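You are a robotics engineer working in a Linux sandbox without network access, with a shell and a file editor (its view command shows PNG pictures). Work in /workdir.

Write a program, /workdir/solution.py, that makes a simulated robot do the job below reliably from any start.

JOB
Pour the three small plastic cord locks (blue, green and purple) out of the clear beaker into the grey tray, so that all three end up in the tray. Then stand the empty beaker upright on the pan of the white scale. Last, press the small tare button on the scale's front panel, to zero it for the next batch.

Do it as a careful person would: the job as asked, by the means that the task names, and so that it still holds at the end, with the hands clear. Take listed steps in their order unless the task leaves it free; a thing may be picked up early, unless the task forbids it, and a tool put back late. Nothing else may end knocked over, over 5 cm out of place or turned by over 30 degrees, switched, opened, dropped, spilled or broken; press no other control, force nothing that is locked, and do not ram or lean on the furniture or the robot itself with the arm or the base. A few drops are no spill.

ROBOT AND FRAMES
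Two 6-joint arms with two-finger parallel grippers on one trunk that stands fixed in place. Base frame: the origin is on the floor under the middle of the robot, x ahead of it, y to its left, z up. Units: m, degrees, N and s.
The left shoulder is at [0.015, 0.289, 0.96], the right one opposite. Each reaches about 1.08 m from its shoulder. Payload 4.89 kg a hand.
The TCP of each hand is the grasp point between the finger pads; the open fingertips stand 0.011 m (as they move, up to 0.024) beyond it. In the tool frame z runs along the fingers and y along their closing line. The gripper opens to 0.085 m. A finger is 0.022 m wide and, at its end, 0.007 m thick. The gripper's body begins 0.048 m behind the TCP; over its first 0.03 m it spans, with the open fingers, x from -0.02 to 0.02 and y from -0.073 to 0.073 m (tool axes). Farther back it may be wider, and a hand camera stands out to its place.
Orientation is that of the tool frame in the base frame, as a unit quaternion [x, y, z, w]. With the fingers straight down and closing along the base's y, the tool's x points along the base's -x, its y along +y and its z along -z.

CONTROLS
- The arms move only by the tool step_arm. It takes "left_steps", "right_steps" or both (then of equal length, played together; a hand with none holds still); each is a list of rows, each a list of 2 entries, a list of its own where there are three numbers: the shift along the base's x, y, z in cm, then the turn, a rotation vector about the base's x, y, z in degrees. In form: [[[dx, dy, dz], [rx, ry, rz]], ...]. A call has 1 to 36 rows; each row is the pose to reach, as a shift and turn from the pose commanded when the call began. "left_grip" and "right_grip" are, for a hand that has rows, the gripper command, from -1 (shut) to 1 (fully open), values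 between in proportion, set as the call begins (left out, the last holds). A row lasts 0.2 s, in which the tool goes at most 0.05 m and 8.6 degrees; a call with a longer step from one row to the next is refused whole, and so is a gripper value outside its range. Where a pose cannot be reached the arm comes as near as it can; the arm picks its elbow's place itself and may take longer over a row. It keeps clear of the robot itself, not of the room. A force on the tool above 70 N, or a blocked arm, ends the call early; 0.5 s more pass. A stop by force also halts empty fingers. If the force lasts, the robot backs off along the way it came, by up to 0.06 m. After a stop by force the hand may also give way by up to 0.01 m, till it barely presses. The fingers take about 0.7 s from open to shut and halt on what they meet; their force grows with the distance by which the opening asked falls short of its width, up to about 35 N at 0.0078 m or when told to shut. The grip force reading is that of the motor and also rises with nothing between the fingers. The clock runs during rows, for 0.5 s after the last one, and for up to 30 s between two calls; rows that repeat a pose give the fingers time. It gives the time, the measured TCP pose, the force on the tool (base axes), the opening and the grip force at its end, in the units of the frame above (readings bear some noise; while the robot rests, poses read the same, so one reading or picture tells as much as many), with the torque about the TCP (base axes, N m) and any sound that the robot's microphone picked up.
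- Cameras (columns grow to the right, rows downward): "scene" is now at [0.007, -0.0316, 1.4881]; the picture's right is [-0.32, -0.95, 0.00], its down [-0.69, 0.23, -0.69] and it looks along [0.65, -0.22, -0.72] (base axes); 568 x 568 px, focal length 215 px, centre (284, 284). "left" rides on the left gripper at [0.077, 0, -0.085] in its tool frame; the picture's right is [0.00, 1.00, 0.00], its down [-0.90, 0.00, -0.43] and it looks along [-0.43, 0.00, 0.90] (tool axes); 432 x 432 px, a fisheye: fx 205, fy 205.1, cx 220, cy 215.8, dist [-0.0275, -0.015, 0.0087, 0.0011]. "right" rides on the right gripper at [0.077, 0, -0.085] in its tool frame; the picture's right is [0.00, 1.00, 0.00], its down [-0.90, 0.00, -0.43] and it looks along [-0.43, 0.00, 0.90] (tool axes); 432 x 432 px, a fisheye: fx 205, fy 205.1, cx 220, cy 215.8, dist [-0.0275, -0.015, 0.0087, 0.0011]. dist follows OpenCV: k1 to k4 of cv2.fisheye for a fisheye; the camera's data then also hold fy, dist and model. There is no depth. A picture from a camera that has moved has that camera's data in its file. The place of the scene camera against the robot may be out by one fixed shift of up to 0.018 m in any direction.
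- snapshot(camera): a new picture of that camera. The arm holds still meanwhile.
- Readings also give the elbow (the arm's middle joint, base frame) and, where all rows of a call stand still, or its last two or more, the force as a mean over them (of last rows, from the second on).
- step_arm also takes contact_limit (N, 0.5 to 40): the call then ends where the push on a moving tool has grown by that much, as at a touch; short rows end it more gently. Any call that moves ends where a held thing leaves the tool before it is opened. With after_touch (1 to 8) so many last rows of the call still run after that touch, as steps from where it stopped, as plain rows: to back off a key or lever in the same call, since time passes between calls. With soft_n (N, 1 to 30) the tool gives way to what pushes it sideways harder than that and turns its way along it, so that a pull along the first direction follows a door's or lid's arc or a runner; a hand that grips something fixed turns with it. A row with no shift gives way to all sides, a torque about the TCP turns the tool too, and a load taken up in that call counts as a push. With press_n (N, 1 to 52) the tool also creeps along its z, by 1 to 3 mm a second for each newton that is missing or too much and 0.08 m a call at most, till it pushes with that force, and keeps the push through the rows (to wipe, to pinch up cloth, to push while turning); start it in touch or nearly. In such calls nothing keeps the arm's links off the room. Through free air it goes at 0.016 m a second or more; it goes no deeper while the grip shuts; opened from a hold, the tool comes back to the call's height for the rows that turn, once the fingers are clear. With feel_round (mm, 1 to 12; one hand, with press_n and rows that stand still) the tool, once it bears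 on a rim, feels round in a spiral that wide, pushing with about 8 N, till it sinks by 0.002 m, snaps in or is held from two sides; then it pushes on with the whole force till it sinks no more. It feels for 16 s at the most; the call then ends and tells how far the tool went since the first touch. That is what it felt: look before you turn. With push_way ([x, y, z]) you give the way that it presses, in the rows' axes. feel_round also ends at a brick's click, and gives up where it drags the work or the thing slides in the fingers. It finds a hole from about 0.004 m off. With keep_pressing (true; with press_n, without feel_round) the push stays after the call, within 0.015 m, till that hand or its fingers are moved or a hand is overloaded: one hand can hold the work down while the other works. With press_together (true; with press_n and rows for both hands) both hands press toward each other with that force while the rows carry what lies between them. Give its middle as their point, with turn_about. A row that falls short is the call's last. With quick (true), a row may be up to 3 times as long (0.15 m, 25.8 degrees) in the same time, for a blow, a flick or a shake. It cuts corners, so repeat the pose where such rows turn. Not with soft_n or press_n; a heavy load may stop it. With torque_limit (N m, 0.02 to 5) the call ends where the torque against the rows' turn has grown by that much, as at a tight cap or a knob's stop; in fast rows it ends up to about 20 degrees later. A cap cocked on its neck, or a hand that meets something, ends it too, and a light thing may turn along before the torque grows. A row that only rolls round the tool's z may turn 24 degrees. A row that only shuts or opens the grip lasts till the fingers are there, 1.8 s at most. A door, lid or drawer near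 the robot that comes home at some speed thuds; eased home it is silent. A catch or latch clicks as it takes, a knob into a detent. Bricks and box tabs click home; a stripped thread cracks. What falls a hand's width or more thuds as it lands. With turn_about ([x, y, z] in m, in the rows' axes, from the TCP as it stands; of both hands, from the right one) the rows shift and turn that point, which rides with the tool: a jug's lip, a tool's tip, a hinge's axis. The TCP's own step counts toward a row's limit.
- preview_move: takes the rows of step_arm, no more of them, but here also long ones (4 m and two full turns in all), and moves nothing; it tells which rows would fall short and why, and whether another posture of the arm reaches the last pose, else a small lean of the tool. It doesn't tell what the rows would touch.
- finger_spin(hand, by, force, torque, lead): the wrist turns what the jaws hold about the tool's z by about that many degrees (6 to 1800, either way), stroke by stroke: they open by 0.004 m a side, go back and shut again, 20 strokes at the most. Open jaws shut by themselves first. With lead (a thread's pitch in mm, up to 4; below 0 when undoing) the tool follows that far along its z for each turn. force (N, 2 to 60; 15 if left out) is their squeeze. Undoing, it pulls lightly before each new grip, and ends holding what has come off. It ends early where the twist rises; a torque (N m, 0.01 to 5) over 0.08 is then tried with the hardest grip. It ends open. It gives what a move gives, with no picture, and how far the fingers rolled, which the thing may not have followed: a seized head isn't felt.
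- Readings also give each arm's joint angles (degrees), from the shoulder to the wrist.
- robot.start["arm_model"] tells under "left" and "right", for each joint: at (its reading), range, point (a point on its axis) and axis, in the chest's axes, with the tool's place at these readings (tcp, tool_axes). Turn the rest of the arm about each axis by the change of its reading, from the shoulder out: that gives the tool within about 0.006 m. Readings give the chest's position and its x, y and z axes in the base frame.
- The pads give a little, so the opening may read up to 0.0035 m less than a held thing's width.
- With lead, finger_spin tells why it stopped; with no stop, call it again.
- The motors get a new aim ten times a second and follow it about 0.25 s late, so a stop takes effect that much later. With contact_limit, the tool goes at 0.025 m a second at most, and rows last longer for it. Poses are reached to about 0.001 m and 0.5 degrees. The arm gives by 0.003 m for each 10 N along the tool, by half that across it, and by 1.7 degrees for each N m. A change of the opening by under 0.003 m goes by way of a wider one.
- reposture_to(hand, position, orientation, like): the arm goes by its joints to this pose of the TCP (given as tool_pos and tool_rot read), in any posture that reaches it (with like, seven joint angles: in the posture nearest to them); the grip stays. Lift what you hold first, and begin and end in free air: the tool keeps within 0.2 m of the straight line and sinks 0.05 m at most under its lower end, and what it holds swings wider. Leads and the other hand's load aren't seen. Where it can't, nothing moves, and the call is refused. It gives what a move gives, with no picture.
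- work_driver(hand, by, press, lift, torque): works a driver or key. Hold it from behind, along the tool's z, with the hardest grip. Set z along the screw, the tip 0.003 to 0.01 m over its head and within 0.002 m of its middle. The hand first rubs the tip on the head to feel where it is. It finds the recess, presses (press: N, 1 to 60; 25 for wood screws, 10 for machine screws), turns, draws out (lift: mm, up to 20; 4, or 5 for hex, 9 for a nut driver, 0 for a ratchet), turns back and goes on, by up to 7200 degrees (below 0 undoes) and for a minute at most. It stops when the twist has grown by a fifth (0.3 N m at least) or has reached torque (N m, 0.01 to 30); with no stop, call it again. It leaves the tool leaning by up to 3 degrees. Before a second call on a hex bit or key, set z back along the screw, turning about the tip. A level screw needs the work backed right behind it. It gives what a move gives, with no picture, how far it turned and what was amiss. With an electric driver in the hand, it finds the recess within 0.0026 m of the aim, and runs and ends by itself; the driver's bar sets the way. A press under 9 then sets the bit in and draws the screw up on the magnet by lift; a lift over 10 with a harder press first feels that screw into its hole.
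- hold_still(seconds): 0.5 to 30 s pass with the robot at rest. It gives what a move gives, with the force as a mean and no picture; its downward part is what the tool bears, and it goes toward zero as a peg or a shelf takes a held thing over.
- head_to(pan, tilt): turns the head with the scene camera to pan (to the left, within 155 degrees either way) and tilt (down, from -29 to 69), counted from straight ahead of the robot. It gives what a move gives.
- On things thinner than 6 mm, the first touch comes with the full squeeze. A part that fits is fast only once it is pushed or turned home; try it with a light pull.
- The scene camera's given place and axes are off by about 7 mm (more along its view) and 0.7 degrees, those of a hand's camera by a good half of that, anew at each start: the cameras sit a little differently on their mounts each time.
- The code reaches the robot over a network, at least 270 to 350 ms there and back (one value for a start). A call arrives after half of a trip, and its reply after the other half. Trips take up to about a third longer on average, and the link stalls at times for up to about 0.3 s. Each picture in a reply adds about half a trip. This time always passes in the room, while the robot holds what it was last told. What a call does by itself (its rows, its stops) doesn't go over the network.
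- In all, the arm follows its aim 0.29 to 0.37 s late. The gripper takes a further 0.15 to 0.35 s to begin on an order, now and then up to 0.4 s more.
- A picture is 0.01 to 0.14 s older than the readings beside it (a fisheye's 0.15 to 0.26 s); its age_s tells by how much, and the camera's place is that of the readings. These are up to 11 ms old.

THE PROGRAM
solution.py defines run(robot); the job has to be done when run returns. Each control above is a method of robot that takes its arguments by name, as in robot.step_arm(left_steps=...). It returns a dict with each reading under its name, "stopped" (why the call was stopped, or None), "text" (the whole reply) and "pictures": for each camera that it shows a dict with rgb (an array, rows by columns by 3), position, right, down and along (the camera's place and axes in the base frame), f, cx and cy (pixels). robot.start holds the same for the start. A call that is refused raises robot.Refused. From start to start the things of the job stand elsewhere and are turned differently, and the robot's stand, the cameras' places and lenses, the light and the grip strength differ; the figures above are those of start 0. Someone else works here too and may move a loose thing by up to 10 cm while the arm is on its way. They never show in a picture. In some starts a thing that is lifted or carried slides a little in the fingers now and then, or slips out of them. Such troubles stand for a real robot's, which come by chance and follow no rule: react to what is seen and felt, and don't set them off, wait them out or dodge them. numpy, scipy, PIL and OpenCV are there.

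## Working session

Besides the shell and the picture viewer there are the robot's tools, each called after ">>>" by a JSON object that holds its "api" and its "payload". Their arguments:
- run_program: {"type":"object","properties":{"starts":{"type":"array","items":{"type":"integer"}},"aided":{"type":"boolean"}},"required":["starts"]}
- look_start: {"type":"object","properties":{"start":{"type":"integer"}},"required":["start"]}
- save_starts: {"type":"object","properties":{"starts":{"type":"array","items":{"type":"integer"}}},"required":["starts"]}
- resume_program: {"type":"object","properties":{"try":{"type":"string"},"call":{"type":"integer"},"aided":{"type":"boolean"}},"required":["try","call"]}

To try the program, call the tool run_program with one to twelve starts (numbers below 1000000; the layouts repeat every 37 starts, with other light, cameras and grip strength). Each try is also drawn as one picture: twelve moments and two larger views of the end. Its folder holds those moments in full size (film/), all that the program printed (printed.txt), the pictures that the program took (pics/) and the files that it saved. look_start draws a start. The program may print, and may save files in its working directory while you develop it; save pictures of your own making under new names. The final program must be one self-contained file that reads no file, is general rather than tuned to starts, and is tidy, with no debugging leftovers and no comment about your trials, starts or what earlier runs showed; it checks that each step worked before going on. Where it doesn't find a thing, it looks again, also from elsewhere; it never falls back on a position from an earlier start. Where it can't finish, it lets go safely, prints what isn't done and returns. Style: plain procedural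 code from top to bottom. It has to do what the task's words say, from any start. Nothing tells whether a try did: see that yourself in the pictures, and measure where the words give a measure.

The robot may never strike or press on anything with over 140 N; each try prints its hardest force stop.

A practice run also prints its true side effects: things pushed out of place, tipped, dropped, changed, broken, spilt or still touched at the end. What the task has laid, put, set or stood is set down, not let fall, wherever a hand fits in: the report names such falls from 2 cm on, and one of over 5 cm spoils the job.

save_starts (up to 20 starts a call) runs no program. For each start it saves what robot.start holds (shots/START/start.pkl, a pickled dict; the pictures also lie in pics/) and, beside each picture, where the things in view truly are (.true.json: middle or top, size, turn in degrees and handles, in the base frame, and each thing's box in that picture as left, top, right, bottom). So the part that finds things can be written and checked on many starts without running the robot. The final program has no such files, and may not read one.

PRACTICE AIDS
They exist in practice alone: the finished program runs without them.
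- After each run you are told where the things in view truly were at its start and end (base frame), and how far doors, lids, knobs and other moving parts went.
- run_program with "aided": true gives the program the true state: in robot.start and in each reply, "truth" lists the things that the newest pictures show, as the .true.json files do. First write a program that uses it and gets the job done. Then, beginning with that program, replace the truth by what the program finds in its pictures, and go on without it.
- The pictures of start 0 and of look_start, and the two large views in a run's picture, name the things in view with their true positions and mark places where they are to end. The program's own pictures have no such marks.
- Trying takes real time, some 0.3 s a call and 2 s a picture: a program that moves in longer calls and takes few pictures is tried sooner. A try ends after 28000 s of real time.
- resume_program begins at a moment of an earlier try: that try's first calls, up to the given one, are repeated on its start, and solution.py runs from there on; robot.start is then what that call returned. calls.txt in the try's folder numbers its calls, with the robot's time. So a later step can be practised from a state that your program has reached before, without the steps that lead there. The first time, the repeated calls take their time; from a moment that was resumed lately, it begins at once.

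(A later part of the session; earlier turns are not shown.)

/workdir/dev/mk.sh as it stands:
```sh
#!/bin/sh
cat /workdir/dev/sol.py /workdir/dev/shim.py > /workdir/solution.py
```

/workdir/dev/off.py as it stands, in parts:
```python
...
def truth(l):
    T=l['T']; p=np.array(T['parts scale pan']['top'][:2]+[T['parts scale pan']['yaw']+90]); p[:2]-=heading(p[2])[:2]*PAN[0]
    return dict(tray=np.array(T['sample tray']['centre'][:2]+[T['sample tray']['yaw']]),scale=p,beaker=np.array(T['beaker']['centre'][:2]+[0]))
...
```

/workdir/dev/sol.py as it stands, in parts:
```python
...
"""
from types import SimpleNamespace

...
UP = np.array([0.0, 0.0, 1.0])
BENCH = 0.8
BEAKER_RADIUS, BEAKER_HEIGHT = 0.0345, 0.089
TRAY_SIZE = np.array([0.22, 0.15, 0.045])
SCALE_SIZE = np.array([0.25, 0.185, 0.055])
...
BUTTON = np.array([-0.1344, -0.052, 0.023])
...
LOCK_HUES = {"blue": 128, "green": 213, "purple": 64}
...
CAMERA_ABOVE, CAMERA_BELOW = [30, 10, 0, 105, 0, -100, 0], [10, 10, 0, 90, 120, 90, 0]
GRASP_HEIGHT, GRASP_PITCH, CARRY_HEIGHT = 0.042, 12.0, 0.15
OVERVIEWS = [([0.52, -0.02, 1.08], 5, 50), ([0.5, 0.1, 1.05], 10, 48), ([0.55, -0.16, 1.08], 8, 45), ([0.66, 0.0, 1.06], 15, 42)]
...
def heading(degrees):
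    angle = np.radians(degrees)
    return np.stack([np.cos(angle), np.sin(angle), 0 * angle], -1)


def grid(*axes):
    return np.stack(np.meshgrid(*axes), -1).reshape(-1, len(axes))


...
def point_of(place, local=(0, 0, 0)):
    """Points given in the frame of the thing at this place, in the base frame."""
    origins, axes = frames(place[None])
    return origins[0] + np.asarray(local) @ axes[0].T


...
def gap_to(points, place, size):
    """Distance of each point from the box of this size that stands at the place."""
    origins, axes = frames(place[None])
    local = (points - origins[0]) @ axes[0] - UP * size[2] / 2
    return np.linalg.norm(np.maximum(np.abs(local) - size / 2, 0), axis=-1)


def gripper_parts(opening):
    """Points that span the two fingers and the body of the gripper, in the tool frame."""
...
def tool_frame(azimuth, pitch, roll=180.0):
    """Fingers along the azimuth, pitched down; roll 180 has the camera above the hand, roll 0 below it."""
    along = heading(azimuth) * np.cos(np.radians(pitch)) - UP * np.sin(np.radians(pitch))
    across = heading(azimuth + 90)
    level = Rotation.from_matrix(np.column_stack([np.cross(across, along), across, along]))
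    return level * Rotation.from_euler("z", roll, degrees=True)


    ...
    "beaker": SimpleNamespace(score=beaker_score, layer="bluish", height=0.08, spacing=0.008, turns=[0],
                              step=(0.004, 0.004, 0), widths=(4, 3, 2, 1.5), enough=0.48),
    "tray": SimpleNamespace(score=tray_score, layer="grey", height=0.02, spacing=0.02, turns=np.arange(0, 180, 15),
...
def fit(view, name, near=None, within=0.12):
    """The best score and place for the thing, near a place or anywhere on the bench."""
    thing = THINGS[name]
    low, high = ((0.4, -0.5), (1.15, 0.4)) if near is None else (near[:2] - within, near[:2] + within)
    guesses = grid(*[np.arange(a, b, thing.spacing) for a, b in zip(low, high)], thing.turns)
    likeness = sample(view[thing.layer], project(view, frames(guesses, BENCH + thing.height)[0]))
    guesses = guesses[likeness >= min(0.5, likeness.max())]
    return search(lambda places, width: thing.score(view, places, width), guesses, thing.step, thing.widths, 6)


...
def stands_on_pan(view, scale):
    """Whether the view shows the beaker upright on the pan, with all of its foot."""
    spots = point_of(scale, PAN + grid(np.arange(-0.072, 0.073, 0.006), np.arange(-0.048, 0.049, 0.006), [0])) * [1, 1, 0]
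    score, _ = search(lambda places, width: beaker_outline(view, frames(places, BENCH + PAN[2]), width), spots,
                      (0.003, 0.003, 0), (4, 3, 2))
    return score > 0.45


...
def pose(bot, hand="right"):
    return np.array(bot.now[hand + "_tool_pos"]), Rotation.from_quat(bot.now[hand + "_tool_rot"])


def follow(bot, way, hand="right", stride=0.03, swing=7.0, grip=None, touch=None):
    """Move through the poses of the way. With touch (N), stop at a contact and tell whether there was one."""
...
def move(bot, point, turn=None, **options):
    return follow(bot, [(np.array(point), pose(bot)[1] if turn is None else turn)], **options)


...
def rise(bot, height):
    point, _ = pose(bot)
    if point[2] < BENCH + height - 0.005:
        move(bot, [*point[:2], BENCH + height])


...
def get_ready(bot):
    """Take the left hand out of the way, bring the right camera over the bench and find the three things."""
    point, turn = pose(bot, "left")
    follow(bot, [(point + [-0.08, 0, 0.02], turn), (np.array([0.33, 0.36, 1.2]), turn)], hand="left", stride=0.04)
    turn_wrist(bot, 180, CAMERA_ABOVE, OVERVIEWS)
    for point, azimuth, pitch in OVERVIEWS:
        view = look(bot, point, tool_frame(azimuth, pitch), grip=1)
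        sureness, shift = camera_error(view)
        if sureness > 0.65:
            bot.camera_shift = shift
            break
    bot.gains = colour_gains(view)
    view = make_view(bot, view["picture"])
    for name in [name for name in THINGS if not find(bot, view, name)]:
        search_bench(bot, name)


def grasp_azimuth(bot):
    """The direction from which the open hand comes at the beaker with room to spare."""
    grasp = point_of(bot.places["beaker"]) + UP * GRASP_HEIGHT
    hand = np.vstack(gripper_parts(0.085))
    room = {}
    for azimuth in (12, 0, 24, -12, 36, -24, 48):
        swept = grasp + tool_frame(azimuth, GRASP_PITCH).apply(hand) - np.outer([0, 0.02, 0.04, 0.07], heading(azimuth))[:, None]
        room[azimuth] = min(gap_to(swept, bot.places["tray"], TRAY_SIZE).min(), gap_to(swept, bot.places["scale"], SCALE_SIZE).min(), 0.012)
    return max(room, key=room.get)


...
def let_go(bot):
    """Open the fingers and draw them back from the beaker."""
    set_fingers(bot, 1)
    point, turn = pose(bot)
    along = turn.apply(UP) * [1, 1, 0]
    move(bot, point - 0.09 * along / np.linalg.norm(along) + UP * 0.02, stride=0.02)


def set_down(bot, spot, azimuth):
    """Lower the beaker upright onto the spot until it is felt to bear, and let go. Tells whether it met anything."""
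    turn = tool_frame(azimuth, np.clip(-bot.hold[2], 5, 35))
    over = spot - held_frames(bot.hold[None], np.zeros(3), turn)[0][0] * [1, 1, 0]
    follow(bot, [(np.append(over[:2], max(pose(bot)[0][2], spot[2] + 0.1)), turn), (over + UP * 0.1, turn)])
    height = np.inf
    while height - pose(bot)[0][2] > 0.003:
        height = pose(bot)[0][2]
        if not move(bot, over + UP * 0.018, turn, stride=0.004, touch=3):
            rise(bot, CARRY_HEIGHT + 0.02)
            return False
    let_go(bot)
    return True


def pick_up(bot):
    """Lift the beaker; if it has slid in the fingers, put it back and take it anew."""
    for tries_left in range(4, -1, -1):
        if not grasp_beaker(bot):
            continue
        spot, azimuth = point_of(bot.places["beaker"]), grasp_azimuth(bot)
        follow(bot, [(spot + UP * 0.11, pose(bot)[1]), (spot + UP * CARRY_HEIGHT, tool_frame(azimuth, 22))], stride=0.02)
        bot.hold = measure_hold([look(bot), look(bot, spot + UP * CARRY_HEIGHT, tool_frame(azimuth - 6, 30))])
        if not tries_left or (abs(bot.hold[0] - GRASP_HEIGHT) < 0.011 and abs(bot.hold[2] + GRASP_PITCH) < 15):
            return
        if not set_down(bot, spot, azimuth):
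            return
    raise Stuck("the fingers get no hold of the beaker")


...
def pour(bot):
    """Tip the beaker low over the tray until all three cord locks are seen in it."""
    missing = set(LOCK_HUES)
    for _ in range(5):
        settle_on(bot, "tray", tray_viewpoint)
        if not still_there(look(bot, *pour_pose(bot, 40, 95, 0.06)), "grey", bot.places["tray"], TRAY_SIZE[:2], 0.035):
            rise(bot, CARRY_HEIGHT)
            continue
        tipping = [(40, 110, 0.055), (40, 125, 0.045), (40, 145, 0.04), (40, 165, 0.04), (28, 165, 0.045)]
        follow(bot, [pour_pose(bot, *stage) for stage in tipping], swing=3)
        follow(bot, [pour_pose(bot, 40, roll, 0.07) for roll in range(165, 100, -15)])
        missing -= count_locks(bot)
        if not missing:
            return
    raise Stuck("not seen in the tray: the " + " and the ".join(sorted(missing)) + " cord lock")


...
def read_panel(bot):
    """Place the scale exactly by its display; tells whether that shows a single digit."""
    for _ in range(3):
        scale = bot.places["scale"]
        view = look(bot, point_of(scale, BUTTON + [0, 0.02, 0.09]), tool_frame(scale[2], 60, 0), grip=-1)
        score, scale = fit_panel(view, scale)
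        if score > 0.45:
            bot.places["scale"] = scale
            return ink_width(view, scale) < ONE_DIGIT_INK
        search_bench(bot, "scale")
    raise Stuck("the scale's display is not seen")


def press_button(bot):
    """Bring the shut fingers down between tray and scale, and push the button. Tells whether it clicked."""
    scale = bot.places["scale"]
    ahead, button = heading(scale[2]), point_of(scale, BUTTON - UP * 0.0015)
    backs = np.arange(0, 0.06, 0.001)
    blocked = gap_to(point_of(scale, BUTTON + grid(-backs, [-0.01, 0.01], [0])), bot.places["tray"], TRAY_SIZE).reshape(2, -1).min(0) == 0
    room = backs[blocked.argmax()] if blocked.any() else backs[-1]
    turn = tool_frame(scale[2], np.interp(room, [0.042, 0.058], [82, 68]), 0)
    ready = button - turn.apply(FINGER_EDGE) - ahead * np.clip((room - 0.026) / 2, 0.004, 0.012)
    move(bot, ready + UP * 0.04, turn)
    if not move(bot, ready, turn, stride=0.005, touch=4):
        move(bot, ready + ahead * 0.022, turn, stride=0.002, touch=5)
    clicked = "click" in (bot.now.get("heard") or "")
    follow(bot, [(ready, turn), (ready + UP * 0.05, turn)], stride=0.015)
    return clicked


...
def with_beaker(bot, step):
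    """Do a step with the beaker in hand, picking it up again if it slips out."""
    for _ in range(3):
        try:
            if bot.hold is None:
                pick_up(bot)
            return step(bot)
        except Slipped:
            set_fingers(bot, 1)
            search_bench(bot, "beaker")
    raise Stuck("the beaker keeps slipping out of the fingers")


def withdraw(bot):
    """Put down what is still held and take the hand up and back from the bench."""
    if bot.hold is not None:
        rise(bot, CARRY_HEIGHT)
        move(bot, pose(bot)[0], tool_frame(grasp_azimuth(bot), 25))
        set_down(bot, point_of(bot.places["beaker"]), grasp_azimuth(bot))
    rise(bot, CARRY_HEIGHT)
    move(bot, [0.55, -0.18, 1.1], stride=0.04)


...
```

View /workdir/pics/g.png

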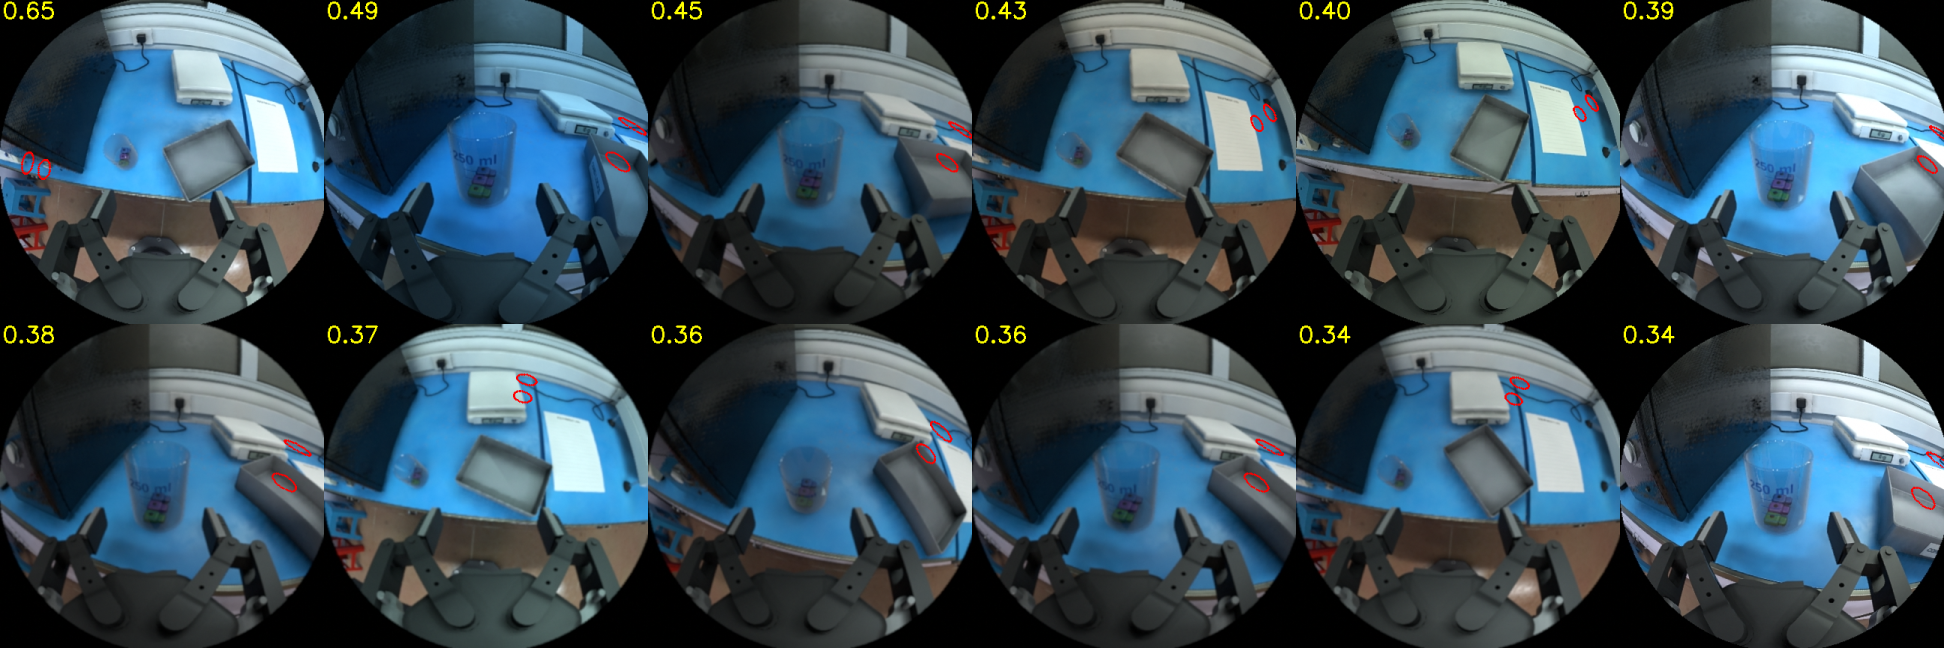

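```bash
cd /workdir && python - <<'E'
p='dev/sol.py'; s=open(p).read()
def rep(a,b):
    global s
    assert s.count(a)==1,a
    s=s.replace(a,b)
rep('''    low, high = ((0.4, -0.5), (1.15, 0.4)) if near is None else (near[:2] - within, near[:2] + within)
''','''    low, high = WORK_AREA if near is None else np.clip([near[:2] - within, near[:2] + within], *WORK_AREA)
''')
rep('''BENCH = 0.8
''','''BENCH, WORK_AREA = 0.8, np.array([[0.42, -0.42], [1.15, 0.32]])
''')
rep('enough=0.48','enough=0.5')
rep('sureness > 0.65','sureness > 0.55')
rep('''        if score > 0.45:
            bot.places["scale"] = scale''','''        if score > 0.42:
            bot.places["scale"] = scale''')
rep('''    return score > 0.45
''','''    return score > 0.5
''')
rep('''    height = np.inf
    while height - pose(bot)[0][2] > 0.003:
        height = pose(bot)[0][2]
        if not move(bot, over + UP * 0.018, turn, stride=0.004, touch=3):
            rise(bot, CARRY_HEIGHT + 0.02)
            return False
    let_go(bot)
''','''    height = np.inf
    with suppress(Slipped):
        while height - pose(bot)[0][2] > 0.003:
            height = pose(bot)[0][2]
            if not move(bot, over + UP * 0.018, turn, stride=0.004, touch=3):
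                rise(bot, CARRY_HEIGHT + 0.02)
                return False
    let_go(bot)
''')
rep('''from types import''','''from contextlib import suppress
from types import''')
rep('''        if not tries_left or (abs(bot.hold[0] - GRASP_HEIGHT) < 0.011 and abs(bot.hold[2] + GRASP_PITCH) < 15):
            return
        if not set_down(bot, spot, azimuth):
            return
''','''        as_grasped = abs(bot.hold[0] - GRASP_HEIGHT) < 0.011 and abs(bot.hold[2] + GRASP_PITCH) < 15
        if as_grasped or not tries_left or not set_down(bot, spot, azimuth):
            return
''')
rep('''slips out."""
    for _ in range(3):''','''slips out."""
    for _ in range(5):''')
open(p,'w').write(s)
E
cat > dev/faults.py <<'E'

# ---- fault injection (development) ----
_F = {}
_ready2 = get_ready
def get_ready(bot):
    _ready2(bot)
    b = bot.places['beaker']; _F['k'] = k = (round((b[0] - .58) / .05), round((b[1] - .1) / .05)); print('FAULT', k)
    if k == (1, 0):     # all three were last seen 9 cm from where they are
        bot.places['beaker'] += [-.05, -.07, 0]; bot.places['tray'] += [.05, -.08, 20]; bot.places['scale'] += [-.05, -.08, -10]
    if k == (0, 1):
        bot.places['beaker'] += [.08, -.04, 0]; bot.places['tray'] += [-.03, .09, -25]; bot.places['scale'] += [-.06, .07, 10]
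_count = count_locks
def count_locks(bot):
    if _F['k'] == (2, 2):
        _F['n'] = _F.get('n', 0) + 1
        global locks_in_tray
        if _F['n'] == 1:
            f = locks_in_tray
            def locks_in_tray(*a): return f(*a) - {'green'}
    return _count(bot)
_press = press_button
def press_button(bot):
    if _F['k'] == (1, 1) and not _F.get('p'):
        _F['p'] = 1; bot.places['scale'] = bot.places['scale'] + [0, 0.018, 0]
    return _press(bot)
E
cat dev/sol.py dev/shim.py dev/faults.py > solution.py; python -c "import ast;ast.parse(open('/workdir/solution.py').read())"
```

```text
(no output)
```

>>> {"api": "run_program", "payload": {"starts": [102,103,105,107], "aided": true}}

```text
start 102: the program ran to its end; ended at 102 s after 54 calls; force stops 0; side effects: none; picture: runs/017_start102/film.png
truly, at the start (base frame, m): beaker middle [0.63, 0.099, 0.845], turned -90.0 degrees; sample tray middle [0.645, -0.132, 0.823], turned -59.0 degrees; cord lock middle [0.612, 0.1, 0.809], turned -92.0 degrees; cord lock middle [0.63, 0.1, 0.809], turned -90.0 degrees; parts scale pan top [0.959, -0.102, 0.864], turned -82.0 degrees; computer power button middle [0.558, 0.268, 0.923], slid to -0.0 (shut 0.0, open 0.003); computer middle [0.788, 0.31, 1.012], turned -90.0 degrees
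truly, at the end (base frame, m): beaker middle [0.936, -0.109, 0.909], turned -91.0 degrees; sample tray middle [0.645, -0.132, 0.823], turned -59.0 degrees; cord lock middle [0.637, -0.223, 0.813], turned -106.0 degrees; cord lock middle [0.646, -0.193, 0.813], turned -110.0 degrees; cord lock middle [0.634, -0.166, 0.818], turned -1.0 degrees; parts scale pan top [0.959, -0.102, 0.864], turned -82.0 degrees; computer power button middle [0.558, 0.268, 0.923], slid to -0.0 (shut 0.0, open 0.003); log sheet middle [0.78, -0.4, 0.8]; pull tester up button middle [0.614, 0.597, 0.954], slid to -0.0 (shut 0.0, open 0.003); pull tester stop button middle [0.594, 0.597, 0.923], slid to -0.0 (shut 0.0, open 0.003)
truly, parts that move: computer power button slides from 0 (shut) to 3 (open) mm: -0 at the start, -0 to -0 on the way, -0 at the end; pull tester up button slides from 0 (shut) to 3 (open) mm: -0 at the start, -0 to -0 on the way, -0 at the end; pull tester stop button slides from 0 (shut) to 3 (open) mm: -0 at the start, -0 to -0 on the way, -0 at the end; parts scale tare button slides from 0 (shut) to 3 (open) mm: -0 at the start, -0 to 2.6 on the way, -0 at the end; computer bench fourth door turns from 0 (shut) to 100 (open) degrees: 0 at the start, 0 to 0 on the way, 0 at the end
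FAULT (1, 0)
Done: the cord locks are in the tray, the beaker stands on the scale and the scale reads zero.
pics 18 cpu 4

start 103: the program ran to its end; ended at 28 s after 13 calls; force stops 0; side effects: none; picture: runs/017_start103/film.png
truly, at the start (base frame, m): beaker middle [0.58, 0.149, 0.845], turned -90.0 degrees; sample tray middle [0.568, -0.096, 0.823], turned -178.0 degrees; cord lock middle [0.562, 0.15, 0.809], turned -92.0 degrees; cord lock middle [0.58, 0.15, 0.809], turned -90.0 degrees; cord lock middle [0.598, 0.15, 0.809], turned -88.0 degrees; parts scale pan top [0.909, -0.052, 0.864], turned -82.0 degrees; computer power button middle [0.508, 0.318, 0.923], slid to -0.0 (shut 0.0, open 0.003); computer middle [0.738, 0.36, 1.012], turned -90.0 degrees
truly, at the end (base frame, m): beaker middle [0.58, 0.149, 0.845], turned -90.0 degrees; sample tray middle [0.568, -0.096, 0.823], turned -178.0 degrees; cord lock middle [0.562, 0.15, 0.809], turned -92.0 degrees; cord lock middle [0.598, 0.15, 0.809], turned -88.0 degrees; parts scale pan top [0.909, -0.052, 0.864], turned -82.0 degrees; computer power button middle [0.508, 0.319, 0.923], slid to -0.0 (shut 0.0, open 0.003); log sheet middle [0.73, -0.35, 0.8]; computer middle [0.738, 0.36, 1.012], turned -90.0 degrees; pull tester up button middle [0.564, 0.647, 0.954], slid to -0.0 (shut 0.0, open 0.003)
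truly, parts that move: computer power button slides from 0 (shut) to 3 (open) mm: -0 at the start, -0 to -0 on the way, -0 at the end; pull tester up button slides from 0 (shut) to 3 (open) mm: -0 at the start, -0 to -0 on the way, -0 at the end
FAULT (0, 1)
Not done: pouring the cord locks into the tray, standing the beaker on the scale, taring the scale. Reason: stopped in row 3 (right hand): the arm was blocked (forearm on something outside); the commanded pose is now the measured one.
pics 4 cpu 2

start 105: the program ran to its end; ended at 181 s after 92 calls; force stops 0; side effects: none; picture: runs/017_start105/film.png
truly, at the start (base frame, m): beaker middle [0.68, 0.199, 0.845], turned -90.0 degrees; sample tray middle [0.687, -0.025, 0.823], turned 17.0 degrees; cord lock middle [0.662, 0.2, 0.809], turned -92.0 degrees; cord lock middle [0.68, 0.2, 0.809], turned -90.0 degrees; cord lock middle [0.698, 0.2, 0.809], turned -88.0 degrees; parts scale pan top [1.009, -0.002, 0.864], turned -82.0 degrees; computer power button middle [0.608, 0.368, 0.923], slid to -0.0 (shut 0.0, open 0.003); computer middle [0.838, 0.41, 1.012], turned -90.0 degrees; log sheet middle [0.83, -0.3, 0.8]
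truly, at the end (base frame, m): beaker middle [0.692, 0.201, 0.845], turned -97.0 degrees; sample tray middle [0.687, -0.025, 0.823], turned 17.0 degrees; cord lock middle [0.69, -0.088, 0.81], turned -159.0 degrees; cord lock middle [0.643, -0.038, 0.81], turned -170.0 degrees; cord lock middle [0.691, -0.057, 0.81], turned -142.0 degrees; parts scale pan top [1.009, -0.002, 0.864], turned -82.0 degrees; computer power button middle [0.608, 0.368, 0.923], slid to -0.0 (shut 0.0, open 0.003); log sheet middle [0.83, -0.3, 0.8]
truly, parts that move: computer power button slides from 0 (shut) to 3 (open) mm: -0 at the start, -0 to -0 on the way, -0 at the end; parts scale tare button slides from 0 (shut) to 3 (open) mm: -0 at the start, -0 to -0 on the way, -0 at the end; computer bench fourth door turns from 0 (shut) to 100 (open) degrees: 0 at the start, 0 to 0 on the way, 0 at the end
FAULT (2, 2)
Not done: pouring the cord locks into the tray, standing the beaker on the scale, taring the scale. Reason: not seen in the tray: the green cord lock.
pics 35 cpu 5

start 107: the program ran to its end; ended at 107 s after 54 calls; force stops 0; side effects: none; picture: runs/017_start107/film.png
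truly, at the start (base frame, m): beaker middle [0.63, 0.149, 0.845], turned -90.0 degrees; sample tray middle [0.661, -0.11, 0.822], turned 170.0 degrees; cord lock middle [0.612, 0.15, 0.809], turned -92.0 degrees; cord lock middle [0.63, 0.15, 0.809], turned -90.0 degrees; cord lock middle [0.648, 0.15, 0.809], turned -88.0 degrees; parts scale pan top [0.959, -0.052, 0.864], turned -82.0 degrees; computer power button middle [0.558, 0.318, 0.923], slid to -0.0 (shut 0.0, open 0.003); computer middle [0.788, 0.36, 1.012], turned -90.0 degrees
truly, at the end (base frame, m): beaker middle [0.94, -0.061, 0.909], turned -89.0 degrees; sample tray middle [0.661, -0.11, 0.822], turned 170.0 degrees; cord lock middle [0.624, -0.165, 0.809], turned -8.0 degrees; cord lock middle [0.667, -0.167, 0.812], turned 123.0 degrees; cord lock middle [0.661, -0.124, 0.809], turned 53.0 degrees; parts scale pan top [0.959, -0.052, 0.864], turned -82.0 degrees; computer power button middle [0.558, 0.318, 0.923], slid to -0.0 (shut 0.0, open 0.003); log sheet middle [0.78, -0.35, 0.8]
truly, parts that move: computer power button slides from 0 (shut) to 3 (open) mm: -0 at the start, -0 to -0 on the way, -0 at the end; parts scale tare button slides from 0 (shut) to 3 (open) mm: -0 at the start, -0 to 2.1 on the way, -0 at the end; computer bench fourth door turns from 0 (shut) to 100 (open) degrees: 0 at the start, 0 to 0 on the way, 0 at the end
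FAULT (1, 1)
Done: the cord locks are in the tray, the beaker stands on the scale and the scale reads zero.
pics 16 cpu 3
```

```bash
cd /workdir && cut -c1-230 runs/017_start103/notes.txt | sed -n 9,40p; ls runs/017_start103/film; grep -E "press|panel|ink" runs/017_start107/notes.txt | cut -c1-170
```

```text
    fit scale 0.50 [0.904, -0.051, 8.5] err [-0.1, 1.7]
  t13.2 settle_on [0.5704, 0.1272, 0.943] [51.0, 66.0, 0.0, 25.0, -67.0, -140.0, 62.0] gap 0.0853 [0.2, 0.3, -0.2]   
pic 1 settle:grasp_beaker
    fit beaker 0.49 [0.578, 0.149, 0.0] err [-2.0, 0.0]
    fit beaker 0.49 [0.578, 0.149, 0.0] err [-2.0, 0.0]
  t16.2 rise [0.5715, 0.1276, 0.9507] [51.0, 66.0, 0.0, 25.0, -66.0, -140.0, 61.0] gap 0.0853 [-1.3, 0.1, -0.2]   
  t18.7 search_bench [0.5209, -0.0184, 1.0783] [36.0, 23.0, 0.0, 71.0, -50.0, -110.0, 25.0] gap 0.0853 [0.0, -0.2, -0.5]   
pic 2 search_bench
    fit beaker 0.73 [0.579, 0.147, 0.0] err [-1.5, -2.5]
  t22.1 settle_on [0.5005, 0.1452, 0.958] [56.0, 61.0, 0.0, 34.0, -67.0, -140.0, 66.0] gap 0.0853 [0.1, -0.2, -0.5]   ['the right forearm leant on something, up to 24 N']
pic 3 settle:grasp_beaker
    fit beaker 0.74 [0.577, 0.149, 0.0] err [-3.5, 0.0]
  t24.6 grasp_beaker [0.4983, 0.1442, 0.949] [57.0, 61.0, 0.0, 36.0, -64.0, -142.0, 66.0] gap 0.0853 [0.8, -1.4, -2.5]  stopped in row 3 (right hand): the arm was blocked (forearm on something outside); the com ['the right forearm
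  t27.6 withdraw [0.5485, -0.1795, 1.0995] [27.0, 13.0, 0.0, 87.0, -36.0, -126.0, 31.0] gap 0.0853 [0.2, -0.1, -1.1]   ['the right forearm leant on something, up to 16 N', 'stops so far: 1']
00_0s.png
01_0s.png
02_8s.png
03_8s.png
04_13s.png
05_13s.png
06_19s.png
07_19s.png
08_25s.png
09_25s.png
10_28s.png
11_28s.png
  t79.0 read_panel [0.826, -0.101, 0.9134] [14.0, 41.0, 0.0, 80.0, 152.0, 93.0, 6.0] gap 0.0 [-0.6, 0.9, -0.3]   
pic 13 read_panel
    fit_panel 0.74 [0.953, -0.051, 8.375] err [-0.7, 1.5]
    ink_width 0.0265
  t81.0 press_button [0.7979, -0.108, 0.8828] [14.0, 42.0, 0.0, 78.0, 137.0, 92.0, 5.0] gap 0.0 [0.1, -1.3, -0.4]   
  t83.8 press_button [0.8001, -0.1083, 0.8385] [14.0, 45.0, 0.0, 79.0, 142.0, 92.0, 5.0] gap 0.0 [0.1, -0.1, -0.4]   
  t87.1 press_button [0.8171, -0.1059, 0.8416] [14.0, 47.0, 0.0, 75.0, 140.0, 92.0, 5.0] gap 0.0 [0.4, 0.3, 0.1]  stopped in row 11 (right hand): the force on the tool ch
  t89.3 press_button [0.7982, -0.1085, 0.8909] [14.0, 41.0, 0.0, 78.0, 137.0, 92.0, 6.0] gap 0.0 [-0.4, 0.1, 0.6]   
  t90.7 read_panel [0.8259, -0.0833, 0.9133] [15.0, 42.0, 0.0, 79.0, 151.0, 93.0, 6.0] gap 0.0 [-1.6, 0.0, 0.2]   
pic 14 read_panel
    fit_panel 0.73 [0.953, -0.051, 8.25] err [-1.1, 1.3]
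    ink_width 0.026
  t92.8 press_button [0.7976, -0.1263, 0.8802] [12.0, 40.0, 0.0, 82.0, 143.0, 92.0, 4.0] gap 0.0 [-0.6, -0.2, -0.5]   
  t95.5 press_button [0.7966, -0.1284, 0.8392] [12.0, 43.0, 0.0, 84.0, 148.0, 91.0, 4.0] gap 0.0 [-0.4, 1.0, -1.0]   
  t98.6 press_button [0.8122, -0.1247, 0.8398] [12.0, 45.0, 0.0, 80.0, 145.0, 92.0, 4.0] gap 0.0 [-1.1, -0.2, 1.3] click stopped in row 11 (right hand): the force on the 
  t100.8 press_button [0.7981, -0.1273, 0.8891] [12.0, 40.0, 0.0, 82.0, 142.0, 91.0, 3.0] gap 0.0 [0.6, 0.2, -0.1]   
  t102.2 read_panel [0.8237, -0.1017, 0.9131] [14.0, 41.0, 0.0, 81.0, 152.0, 93.0, 5.0] gap 0.0 [-0.6, -0.4, 0.4]   
pic 15 read_panel
    fit_panel 0.73 [0.953, -0.051, 8.25] err [-0.6, 1.3]
    ink_width 0.018
```

View /workdir/runs/017_start103/film.png

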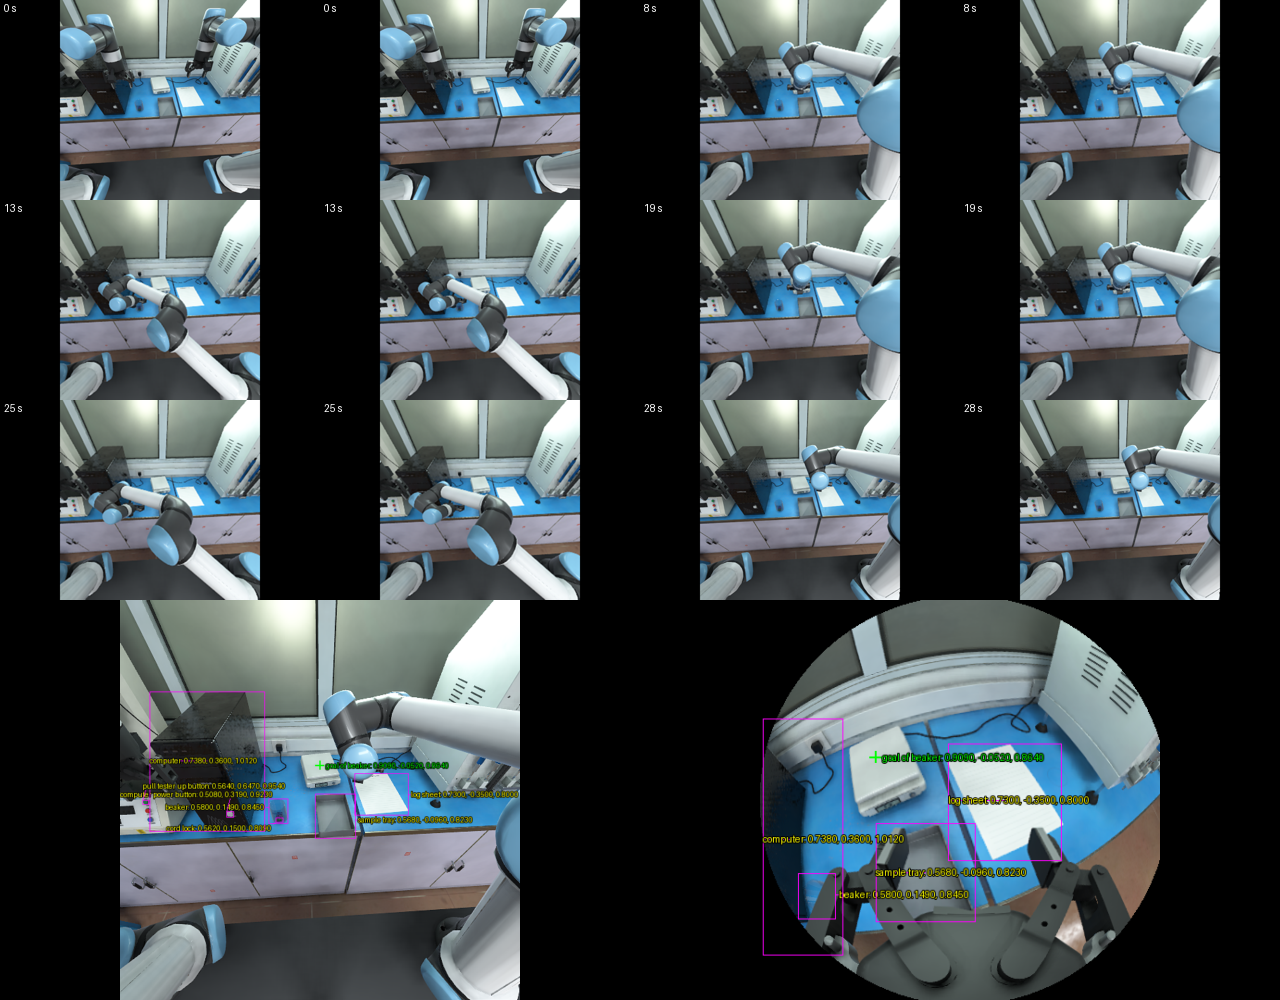

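```bash
cd /workdir && grep -l "leant" runs/0*/notes.txt; cat > dev/t25.py <<'E'
import sys; sys.path.insert(0,'/workdir/dev')
from off import *
import json
np.set_printoptions(linewidth=200,suppress=True,precision=0)
def T_of(s):
    T={}
    for c in ('scene','left','right'):
        for t in json.load(open(f'/workdir/shots/{s}/pics/000_{c}.true.json'))['things']: T[t['name']]=t
    return truth(dict(T=T))
if __name__=='__main__':
  hand=np.vstack(gripper_parts(.085)); rows=[]
  for s in range(37):
    P=T_of(s); grasp=point_of(P['beaker'])+UP*GRASP_HEIGHT; r=[]
    for az in (-12,0,12,24,36):
        sw=grasp+tool_frame(az,GRASP_PITCH).apply(hand)-np.outer([0,.02,.04,.07],heading(az))[:,None]
        r.append(gap_to(sw,P['tray'],TRAY_SIZE).min()*1e3)
    rows.append([s,*(P['beaker'][:2]*1e3),gap_to(grasp*[1,1,0]+UP*.82,P['tray'],TRAY_SIZE)*1e3,*r])
  R=np.array(rows); print(R[np.argsort(R[:,6])][:8])
E
python dev/t25.py; python - <<'E'
import pickle
S=pickle.load(open('/workdir/shots/0/start.pkl','rb')); m=S['arm_model']['right']
print(m.keys() if isinstance(m,dict) else m)
import pprint; pprint.pprint(m,width=200,compact=True)
E
```

```text
runs/017_start103/notes.txt
[[ 15. 580. 149. 107.  37.  22.  10.   0.   0.]
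 [ 35. 580. 149.  91.  32.  23.  15.   1.   0.]
 [ 23. 680. 199. 111.  50.  43.  29.  17.   1.]
 [  9. 630.  99. 139.  63.  49.  29.   5.   0.]
 [ 20. 630. 149. 104.  48.  39.  32.  18.   5.]
 [ 24. 630. 199. 136.  59.  47.  32.  13.   0.]
 [ 25. 630. 199. 101.  48.  43.  32.  12.   0.]
 [ 26. 630. 149. 105.  52.  43.  36.  21.  11.]]
dict_keys(['at', 'range', 'point', 'axis', 'slides', 'tcp', 'tool_axes'])
{'at': [1.3, -6.88, 0.0, 83.81, 76.93, 90.0, 1.31],
 'axis': [[0.0, 0.0, 1.0], [-0.0228, 0.9997, 0.0], [0.0, 0.0, 0.0], [-0.0228, 0.9997, 0.0], [0.0228, -0.9997, 0.0], [-0.9997, -0.0228, 0.0], [0.0, 0.0, -1.0]],
 'point': [[0.06, -0.42, 0.0], [0.0569, -0.282, 0.0], [0.0569, -0.282, 0.0], [0.009, -0.4142, 0.4219], [0.3907, -0.4055, 0.5106], [0.3878, -0.2785, 0.5106], [0.4878, -0.2762, 0.4106]],
 'range': [[-170.0, 170.0], [-95.0, 112.0], [0.0, 0.0], [2.0, 164.0], [-66.0, 273.0], [-170.0, 170.0], [-175.0, 175.0]],
 'slides': [False, False, False, False, False, False, False],
 'tcp': [0.4878, -0.2762, 0.2685],
 'tool_axes': [[-1.0, 0.0002, 0.0], [0.0002, 1.0, 0.0], [0.0, 0.0, -1.0]]}
```

```bash
cd /workdir && cat > dev/t26.py <<'E'
import sys; sys.path.insert(0,'/workdir/dev')
from t25 import *
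import re
from scipy.optimize import least_squares
M=pickle.load(open('/workdir/shots/0/start.pkl','rb'))['arm_model']['right']
def fk(q):
    pts=np.array(M['point']+[M['tcp']],float); ax=np.array(M['axis'],float); R=Rotation.from_matrix(np.array(M['tool_axes']).T)
    for j in range(7):
        if j==2: continue
        r=Rotation.from_rotvec(ax[j]*np.radians(q[j]-M['at'][j])); pts[j+1:]=pts[j]+r.apply(pts[j+1:]-pts[j]); ax[j+1:]=r.apply(ax[j+1:]) if j<6 else ax[j+1:]; R=r*R
    return pts+[0,0,.96],R,ax
def ik(p,R,q0):
    def f(q):
        a,b,_=fk(q); return np.r_[(a[-1]-p)*100,(b*R.inv()).as_rotvec()*30]
    return least_squares(f,q0).x
def clear(q,b):
    P,_,ax=fk(q); segs=[(P[3],P[4]),(P[4],P[5]+(P[5]-P[4])*.4),(P[5]-(P[6]-P[5])*.5,P[6]+(P[6]-P[5])*.5),(P[6],P[7]-(P[7]-P[6])*.3)]
    pts=np.vstack([np.linspace(a,c,12) for a,c in segs])
    return gap_to(pts,np.array([b[0]+.158,b[1]+.211,0]),np.array([.46,.18,.425])).min()-.04
if __name__=='__main__':
  b=np.array([.58,.149]); print('blocked',clear([57,61,0,36,-64,-142,66],b),clear([56,61,0,34,-67,-140,66],b),clear([51,66,0,25,-67,-140,62],b))
  for bx in (.58,.68):
   for by in (.1,.15,.2):
    for dy in (0,.04):
     b=np.array([bx,by]); g=np.array([bx,by+dy,.8]); row=[]
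     for az in (-12,-6,0,6,12,24,36):
        c=[]
        for p,R in ((g-heading(az)*.09+UP*.13,tool_frame(az,35)),(g-heading(az)*.07+UP*.062,tool_frame(az,12)),(g+UP*.042,tool_frame(az,12)),(g+UP*.15,tool_frame(az,22)),(g+UP*.15,tool_frame(az-6,30))):
            c.append(clear(ik(p,R,[45,45,0,65,-10,-120,15]),b))
        row.append('%d:%d@%d'%(az,min(c)*1e3,np.argmin(c)))
     print(b,dy,row)
E
python dev/t26.py
```

```text
blocked 0.022301141593681156 0.02080706406180572 -0.001951301075820984
[1. 0.] 0 ['-12:1@4', '-6:29@4', '0:55@4', '6:78@4', '12:84@4', '24:92@4', '36:99@4']
[1. 0.] 0.04 ['-12:-32@4', '-6:-6@4', '0:21@4', '6:41@4', '12:44@4', '24:52@4', '36:59@4']
[1. 0.] 0 ['-12:-3@4', '-6:24@4', '0:50@4', '6:74@4', '12:84@4', '24:92@4', '36:99@4']
[1. 0.] 0.04 ['-12:-18@4', '-6:-11@4', '0:15@4', '6:40@4', '12:44@4', '24:52@4', '36:59@4']
[1. 0.] 0 ['-12:21@4', '-6:23@4', '0:46@4', '6:71@4', '12:84@4', '24:92@4', '36:99@4']
[1. 0.] 0.04 ['-12:19@2', '-6:24@4', '0:25@4', '6:35@4', '12:44@4', '24:52@4', '36:59@4']
[1. 0.] 0 ['-12:13@4', '-6:39@4', '0:62@4', '6:81@4', '12:84@4', '24:92@4', '36:99@4']
[1. 0.] 0.04 ['-12:2@4', '-6:8@4', '0:32@4', '6:41@4', '12:44@4', '24:52@4', '36:59@4']
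[1. 0.] 0 ['-12:38@4', '-6:39@4', '0:59@4', '6:80@4', '12:84@4', '24:92@4', '36:99@4']
[1. 0.] 0.04 ['-12:24@2', '-6:33@3', '0:40@3', '6:41@4', '12:44@4', '24:52@4', '36:59@4']
[1. 0.] 0 ['-12:63@2', '-6:72@2', '0:78@4', '6:78@4', '12:84@4', '24:92@4', '36:99@4']
[1. 0.] 0.04 ['-12:34@1', '-6:33@2', '0:41@2', '6:45@3', '12:49@3', '24:52@4', '36:59@4']
```

```bash
cd /workdir && cat > dev/t27.py <<'E'
import sys; sys.path.insert(0,'/workdir/dev')
from t25 import *
import os
rows=[]
body=np.vstack(gripper_parts(.085)+[grid([-.045,.045],[-.045,.045],[-.11,-.16,-.2]),grid([.06,.1],[-.025,.025],[-.07,-.11])])
for s in sorted(os.listdir('/workdir/shots'),key=int):
    S=pickle.load(open(f'/workdir/shots/{s}/start.pkl','rb')); b=T_of(s)['beaker']
    p=np.array(S['left_tool_pos']); R=Rotation.from_quat(S['left_tool_rot'])
    g=lambda P:min(gap_to(q+R.apply(body),np.array([b[0]+.158,b[1]+.211,0]),np.array([.46,.18,.425])).min() for q in P)*1e3
    w=p+[-.08,0,.02]
    w2=np.array([min(p[0],.4),p[1],p[2]+.02])
    rows.append([int(s),*p*1e3,*b[:2]*1e3,g([p]),g(np.linspace(w,[.33,.36,1.2],20)),g(np.linspace(w2,[.33,.36,1.2],20)),*np.array(S['right_tool_pos'])*1e3,np.degrees((R*Rotation.from_quat([0,1,0,0]).inv()).magnitude())])
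R=np.array(rows); print(R[np.argsort(R[:,7])][:8]); print(R.min(0)); print(R.max(0))
E
python dev/t27.py
```

```text
[[  32.  603.  240. 1144.  630.  199.    6.   19.  128.  521. -207. 1163.    0.]
 [ 214.  533.  174. 1147.  580.  149.   22.   45.   95.  525. -197. 1168.    0.]
 [ 233.  527.  192. 1152.  580.  149.    4.   45.   91.  581. -341. 1175.    0.]
 [  35.  536.  166. 1148.  580.  149.   30.   48.   97.  493. -267. 1219.    0.]
 [ 267.  523.  201. 1209.  580.  149.    3.   56.   98.  519. -305. 1205.    0.]
 [ 246.  572.  220. 1126.  630.  199.   26.   56.  129.  517. -217. 1214.    0.]
 [ 212.  509.  234. 1149.  580.  199.   12.   64.   92.  505. -244. 1153.    0.]
 [ 228.  526.  195. 1141.  580.  199.   51.   68.  105.  556. -239. 1138.    0.]]
[   0.  378.   80. 1126.  580.   99.    3.   19.   81.  431. -382. 1126.    0.]
[ 278.  603.  297. 1236.  680.  199.  182.  248.  213.  610. -131. 1236.    0.]
```

```bash
cd /workdir && python - <<'E'
p='dev/sol.py'; s=open(p).read()
def rep(a,b):
    global s
    assert s.count(a)==1,a
    s=s.replace(a,b)
rep('''    follow(bot, [(point + [-0.08, 0, 0.02], turn), (np.array([0.33, 0.36, 1.2]), turn)], hand="left", stride=0.04)
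''','''    drawn_back = np.append(min(point[0], 0.4), point[1:])
    follow(bot, [(drawn_back, turn), (LEFT_REST, turn)], hand="left", stride=0.04)
''')
rep('''GRASP_HEIGHT, GRASP_PITCH,''','''LEFT_REST, RIGHT_REST = np.array([0.33, 0.36, 1.2]), np.array([0.55, -0.18, 1.1])
GRASP_HEIGHT, GRASP_PITCH,''')
rep('move(bot, [0.55, -0.18, 1.1], stride=0.04)','move(bot, RIGHT_REST, stride=0.04)')
rep('''    """The direction from which the open hand comes at the beaker with room to spare."""''',
    '''    """The direction in which the open hand comes at the beaker with room to spare; never from the computer's side."""''')
rep('(12, 0, 24, -12, 36, -24, 48)','(12, 6, 24, 0, 36, 48)')
rep('''        room[azimuth] = min(gap_to(swept, bot.places["tray"], TRAY_SIZE).min(), gap_to(swept, bot.places["scale"], SCALE_SIZE).min(), 0.012)
''','''        gaps = [gap_to(swept, bot.places["tray"], TRAY_SIZE), gap_to(swept, bot.places["scale"], SCALE_SIZE)]
        room[azimuth] = min(np.min(gaps), 0.012)
''')
rep('''        swept = grasp + tool_frame(azimuth, GRASP_PITCH).apply(hand) - np.outer([0, 0.02, 0.04, 0.07], heading(azimuth))[:, None]
''','''        way = grasp - np.outer([0, 0.02, 0.04, 0.07], heading(azimuth))
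        swept = way[:, None] + tool_frame(azimuth, GRASP_PITCH).apply(hand)
''')
rep('''    blocked = gap_to(point_of(scale, BUTTON + grid(-backs, [-0.01, 0.01], [0])), bot.places["tray"], TRAY_SIZE).reshape(2, -1).min(0) == 0
''','''    lanes = point_of(scale, BUTTON + grid(-backs, [-0.01, 0.01], [0])).reshape(2, -1, 3)
    blocked = gap_to(lanes, bot.places["tray"], TRAY_SIZE).min(0) == 0
''')
rep('''    missing = set(LOCK_HUES)
    for _ in range(5):''','''    missing = set(LOCK_HUES)
    for _ in range(4):''')
open(p,'w').write(s)
E
awk 'length>124{print FILENAME": "FNR": "length": "$0}' dev/sol.py; python -m pyflakes dev/sol.py 2>&1 | head
```

```text
dev/sol.py: 33: 129: OVERVIEWS = [([0.52, -0.02, 1.08], 5, 50), ([0.5, 0.1, 1.05], 10, 48), ([0.55, -0.16, 1.08], 8, 45), ([0.66, 0.0, 1.06], 15, 42)]
dev/sol.py: 178: 127:     """Points on the foot, rim and flanks of a prism, their tangents, outward directions, and which bound it in the picture."""
dev/sol.py: 190: 128:     return edge, tangents, edge - UP * height / 2, np.hstack([facing ^ (eye[:, 2:] < 0), facing ^ (eye[:, 2:] > height), sides])
dev/sol.py: 264: 125:         rows += [(DISPLAY + [0, t * wide, side * high], [0, 1, 0], [0, 0, side * sign]) for t in np.linspace(-0.85, 0.85, 6)]
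dev/sol.py: 279: 127:     return sum(contrast(view, "light", 0.6, placed, display_edges(*edge), width) for edge in ((0, -1), (DISPLAY_FRAME, 1))) / 2
dev/sol.py: 365: 126:     pixels = project(view, point_of(tray, grid(np.arange(-long, long, 0.002), np.arange(-wide, wide, 0.002), [TRAY_SIZE[2]])))
dev/sol.py: 388: 126:     score, front = search(lambda places, width: panel_score(view, places, width), guesses, (0.001, 0.001, 1.5), (2.5, 2, 1.5))
dev/sol.py: 696: 126:     turn_wrist(bot, 0, CAMERA_BELOW, [([0.62, -0.15, 1.1], 10, 65), ([0.58, -0.1, 1.12], 10, 70), ([0.6, -0.2, 1.08], 5, 60)])
dev/sol.py: 732: 129:     bot = SimpleNamespace(robot=robot, now=robot.start, camera_shift=np.zeros(3), gains=np.ones(3), roll=0, hold=None, places={})
python3.13: No module named pyflakes
```

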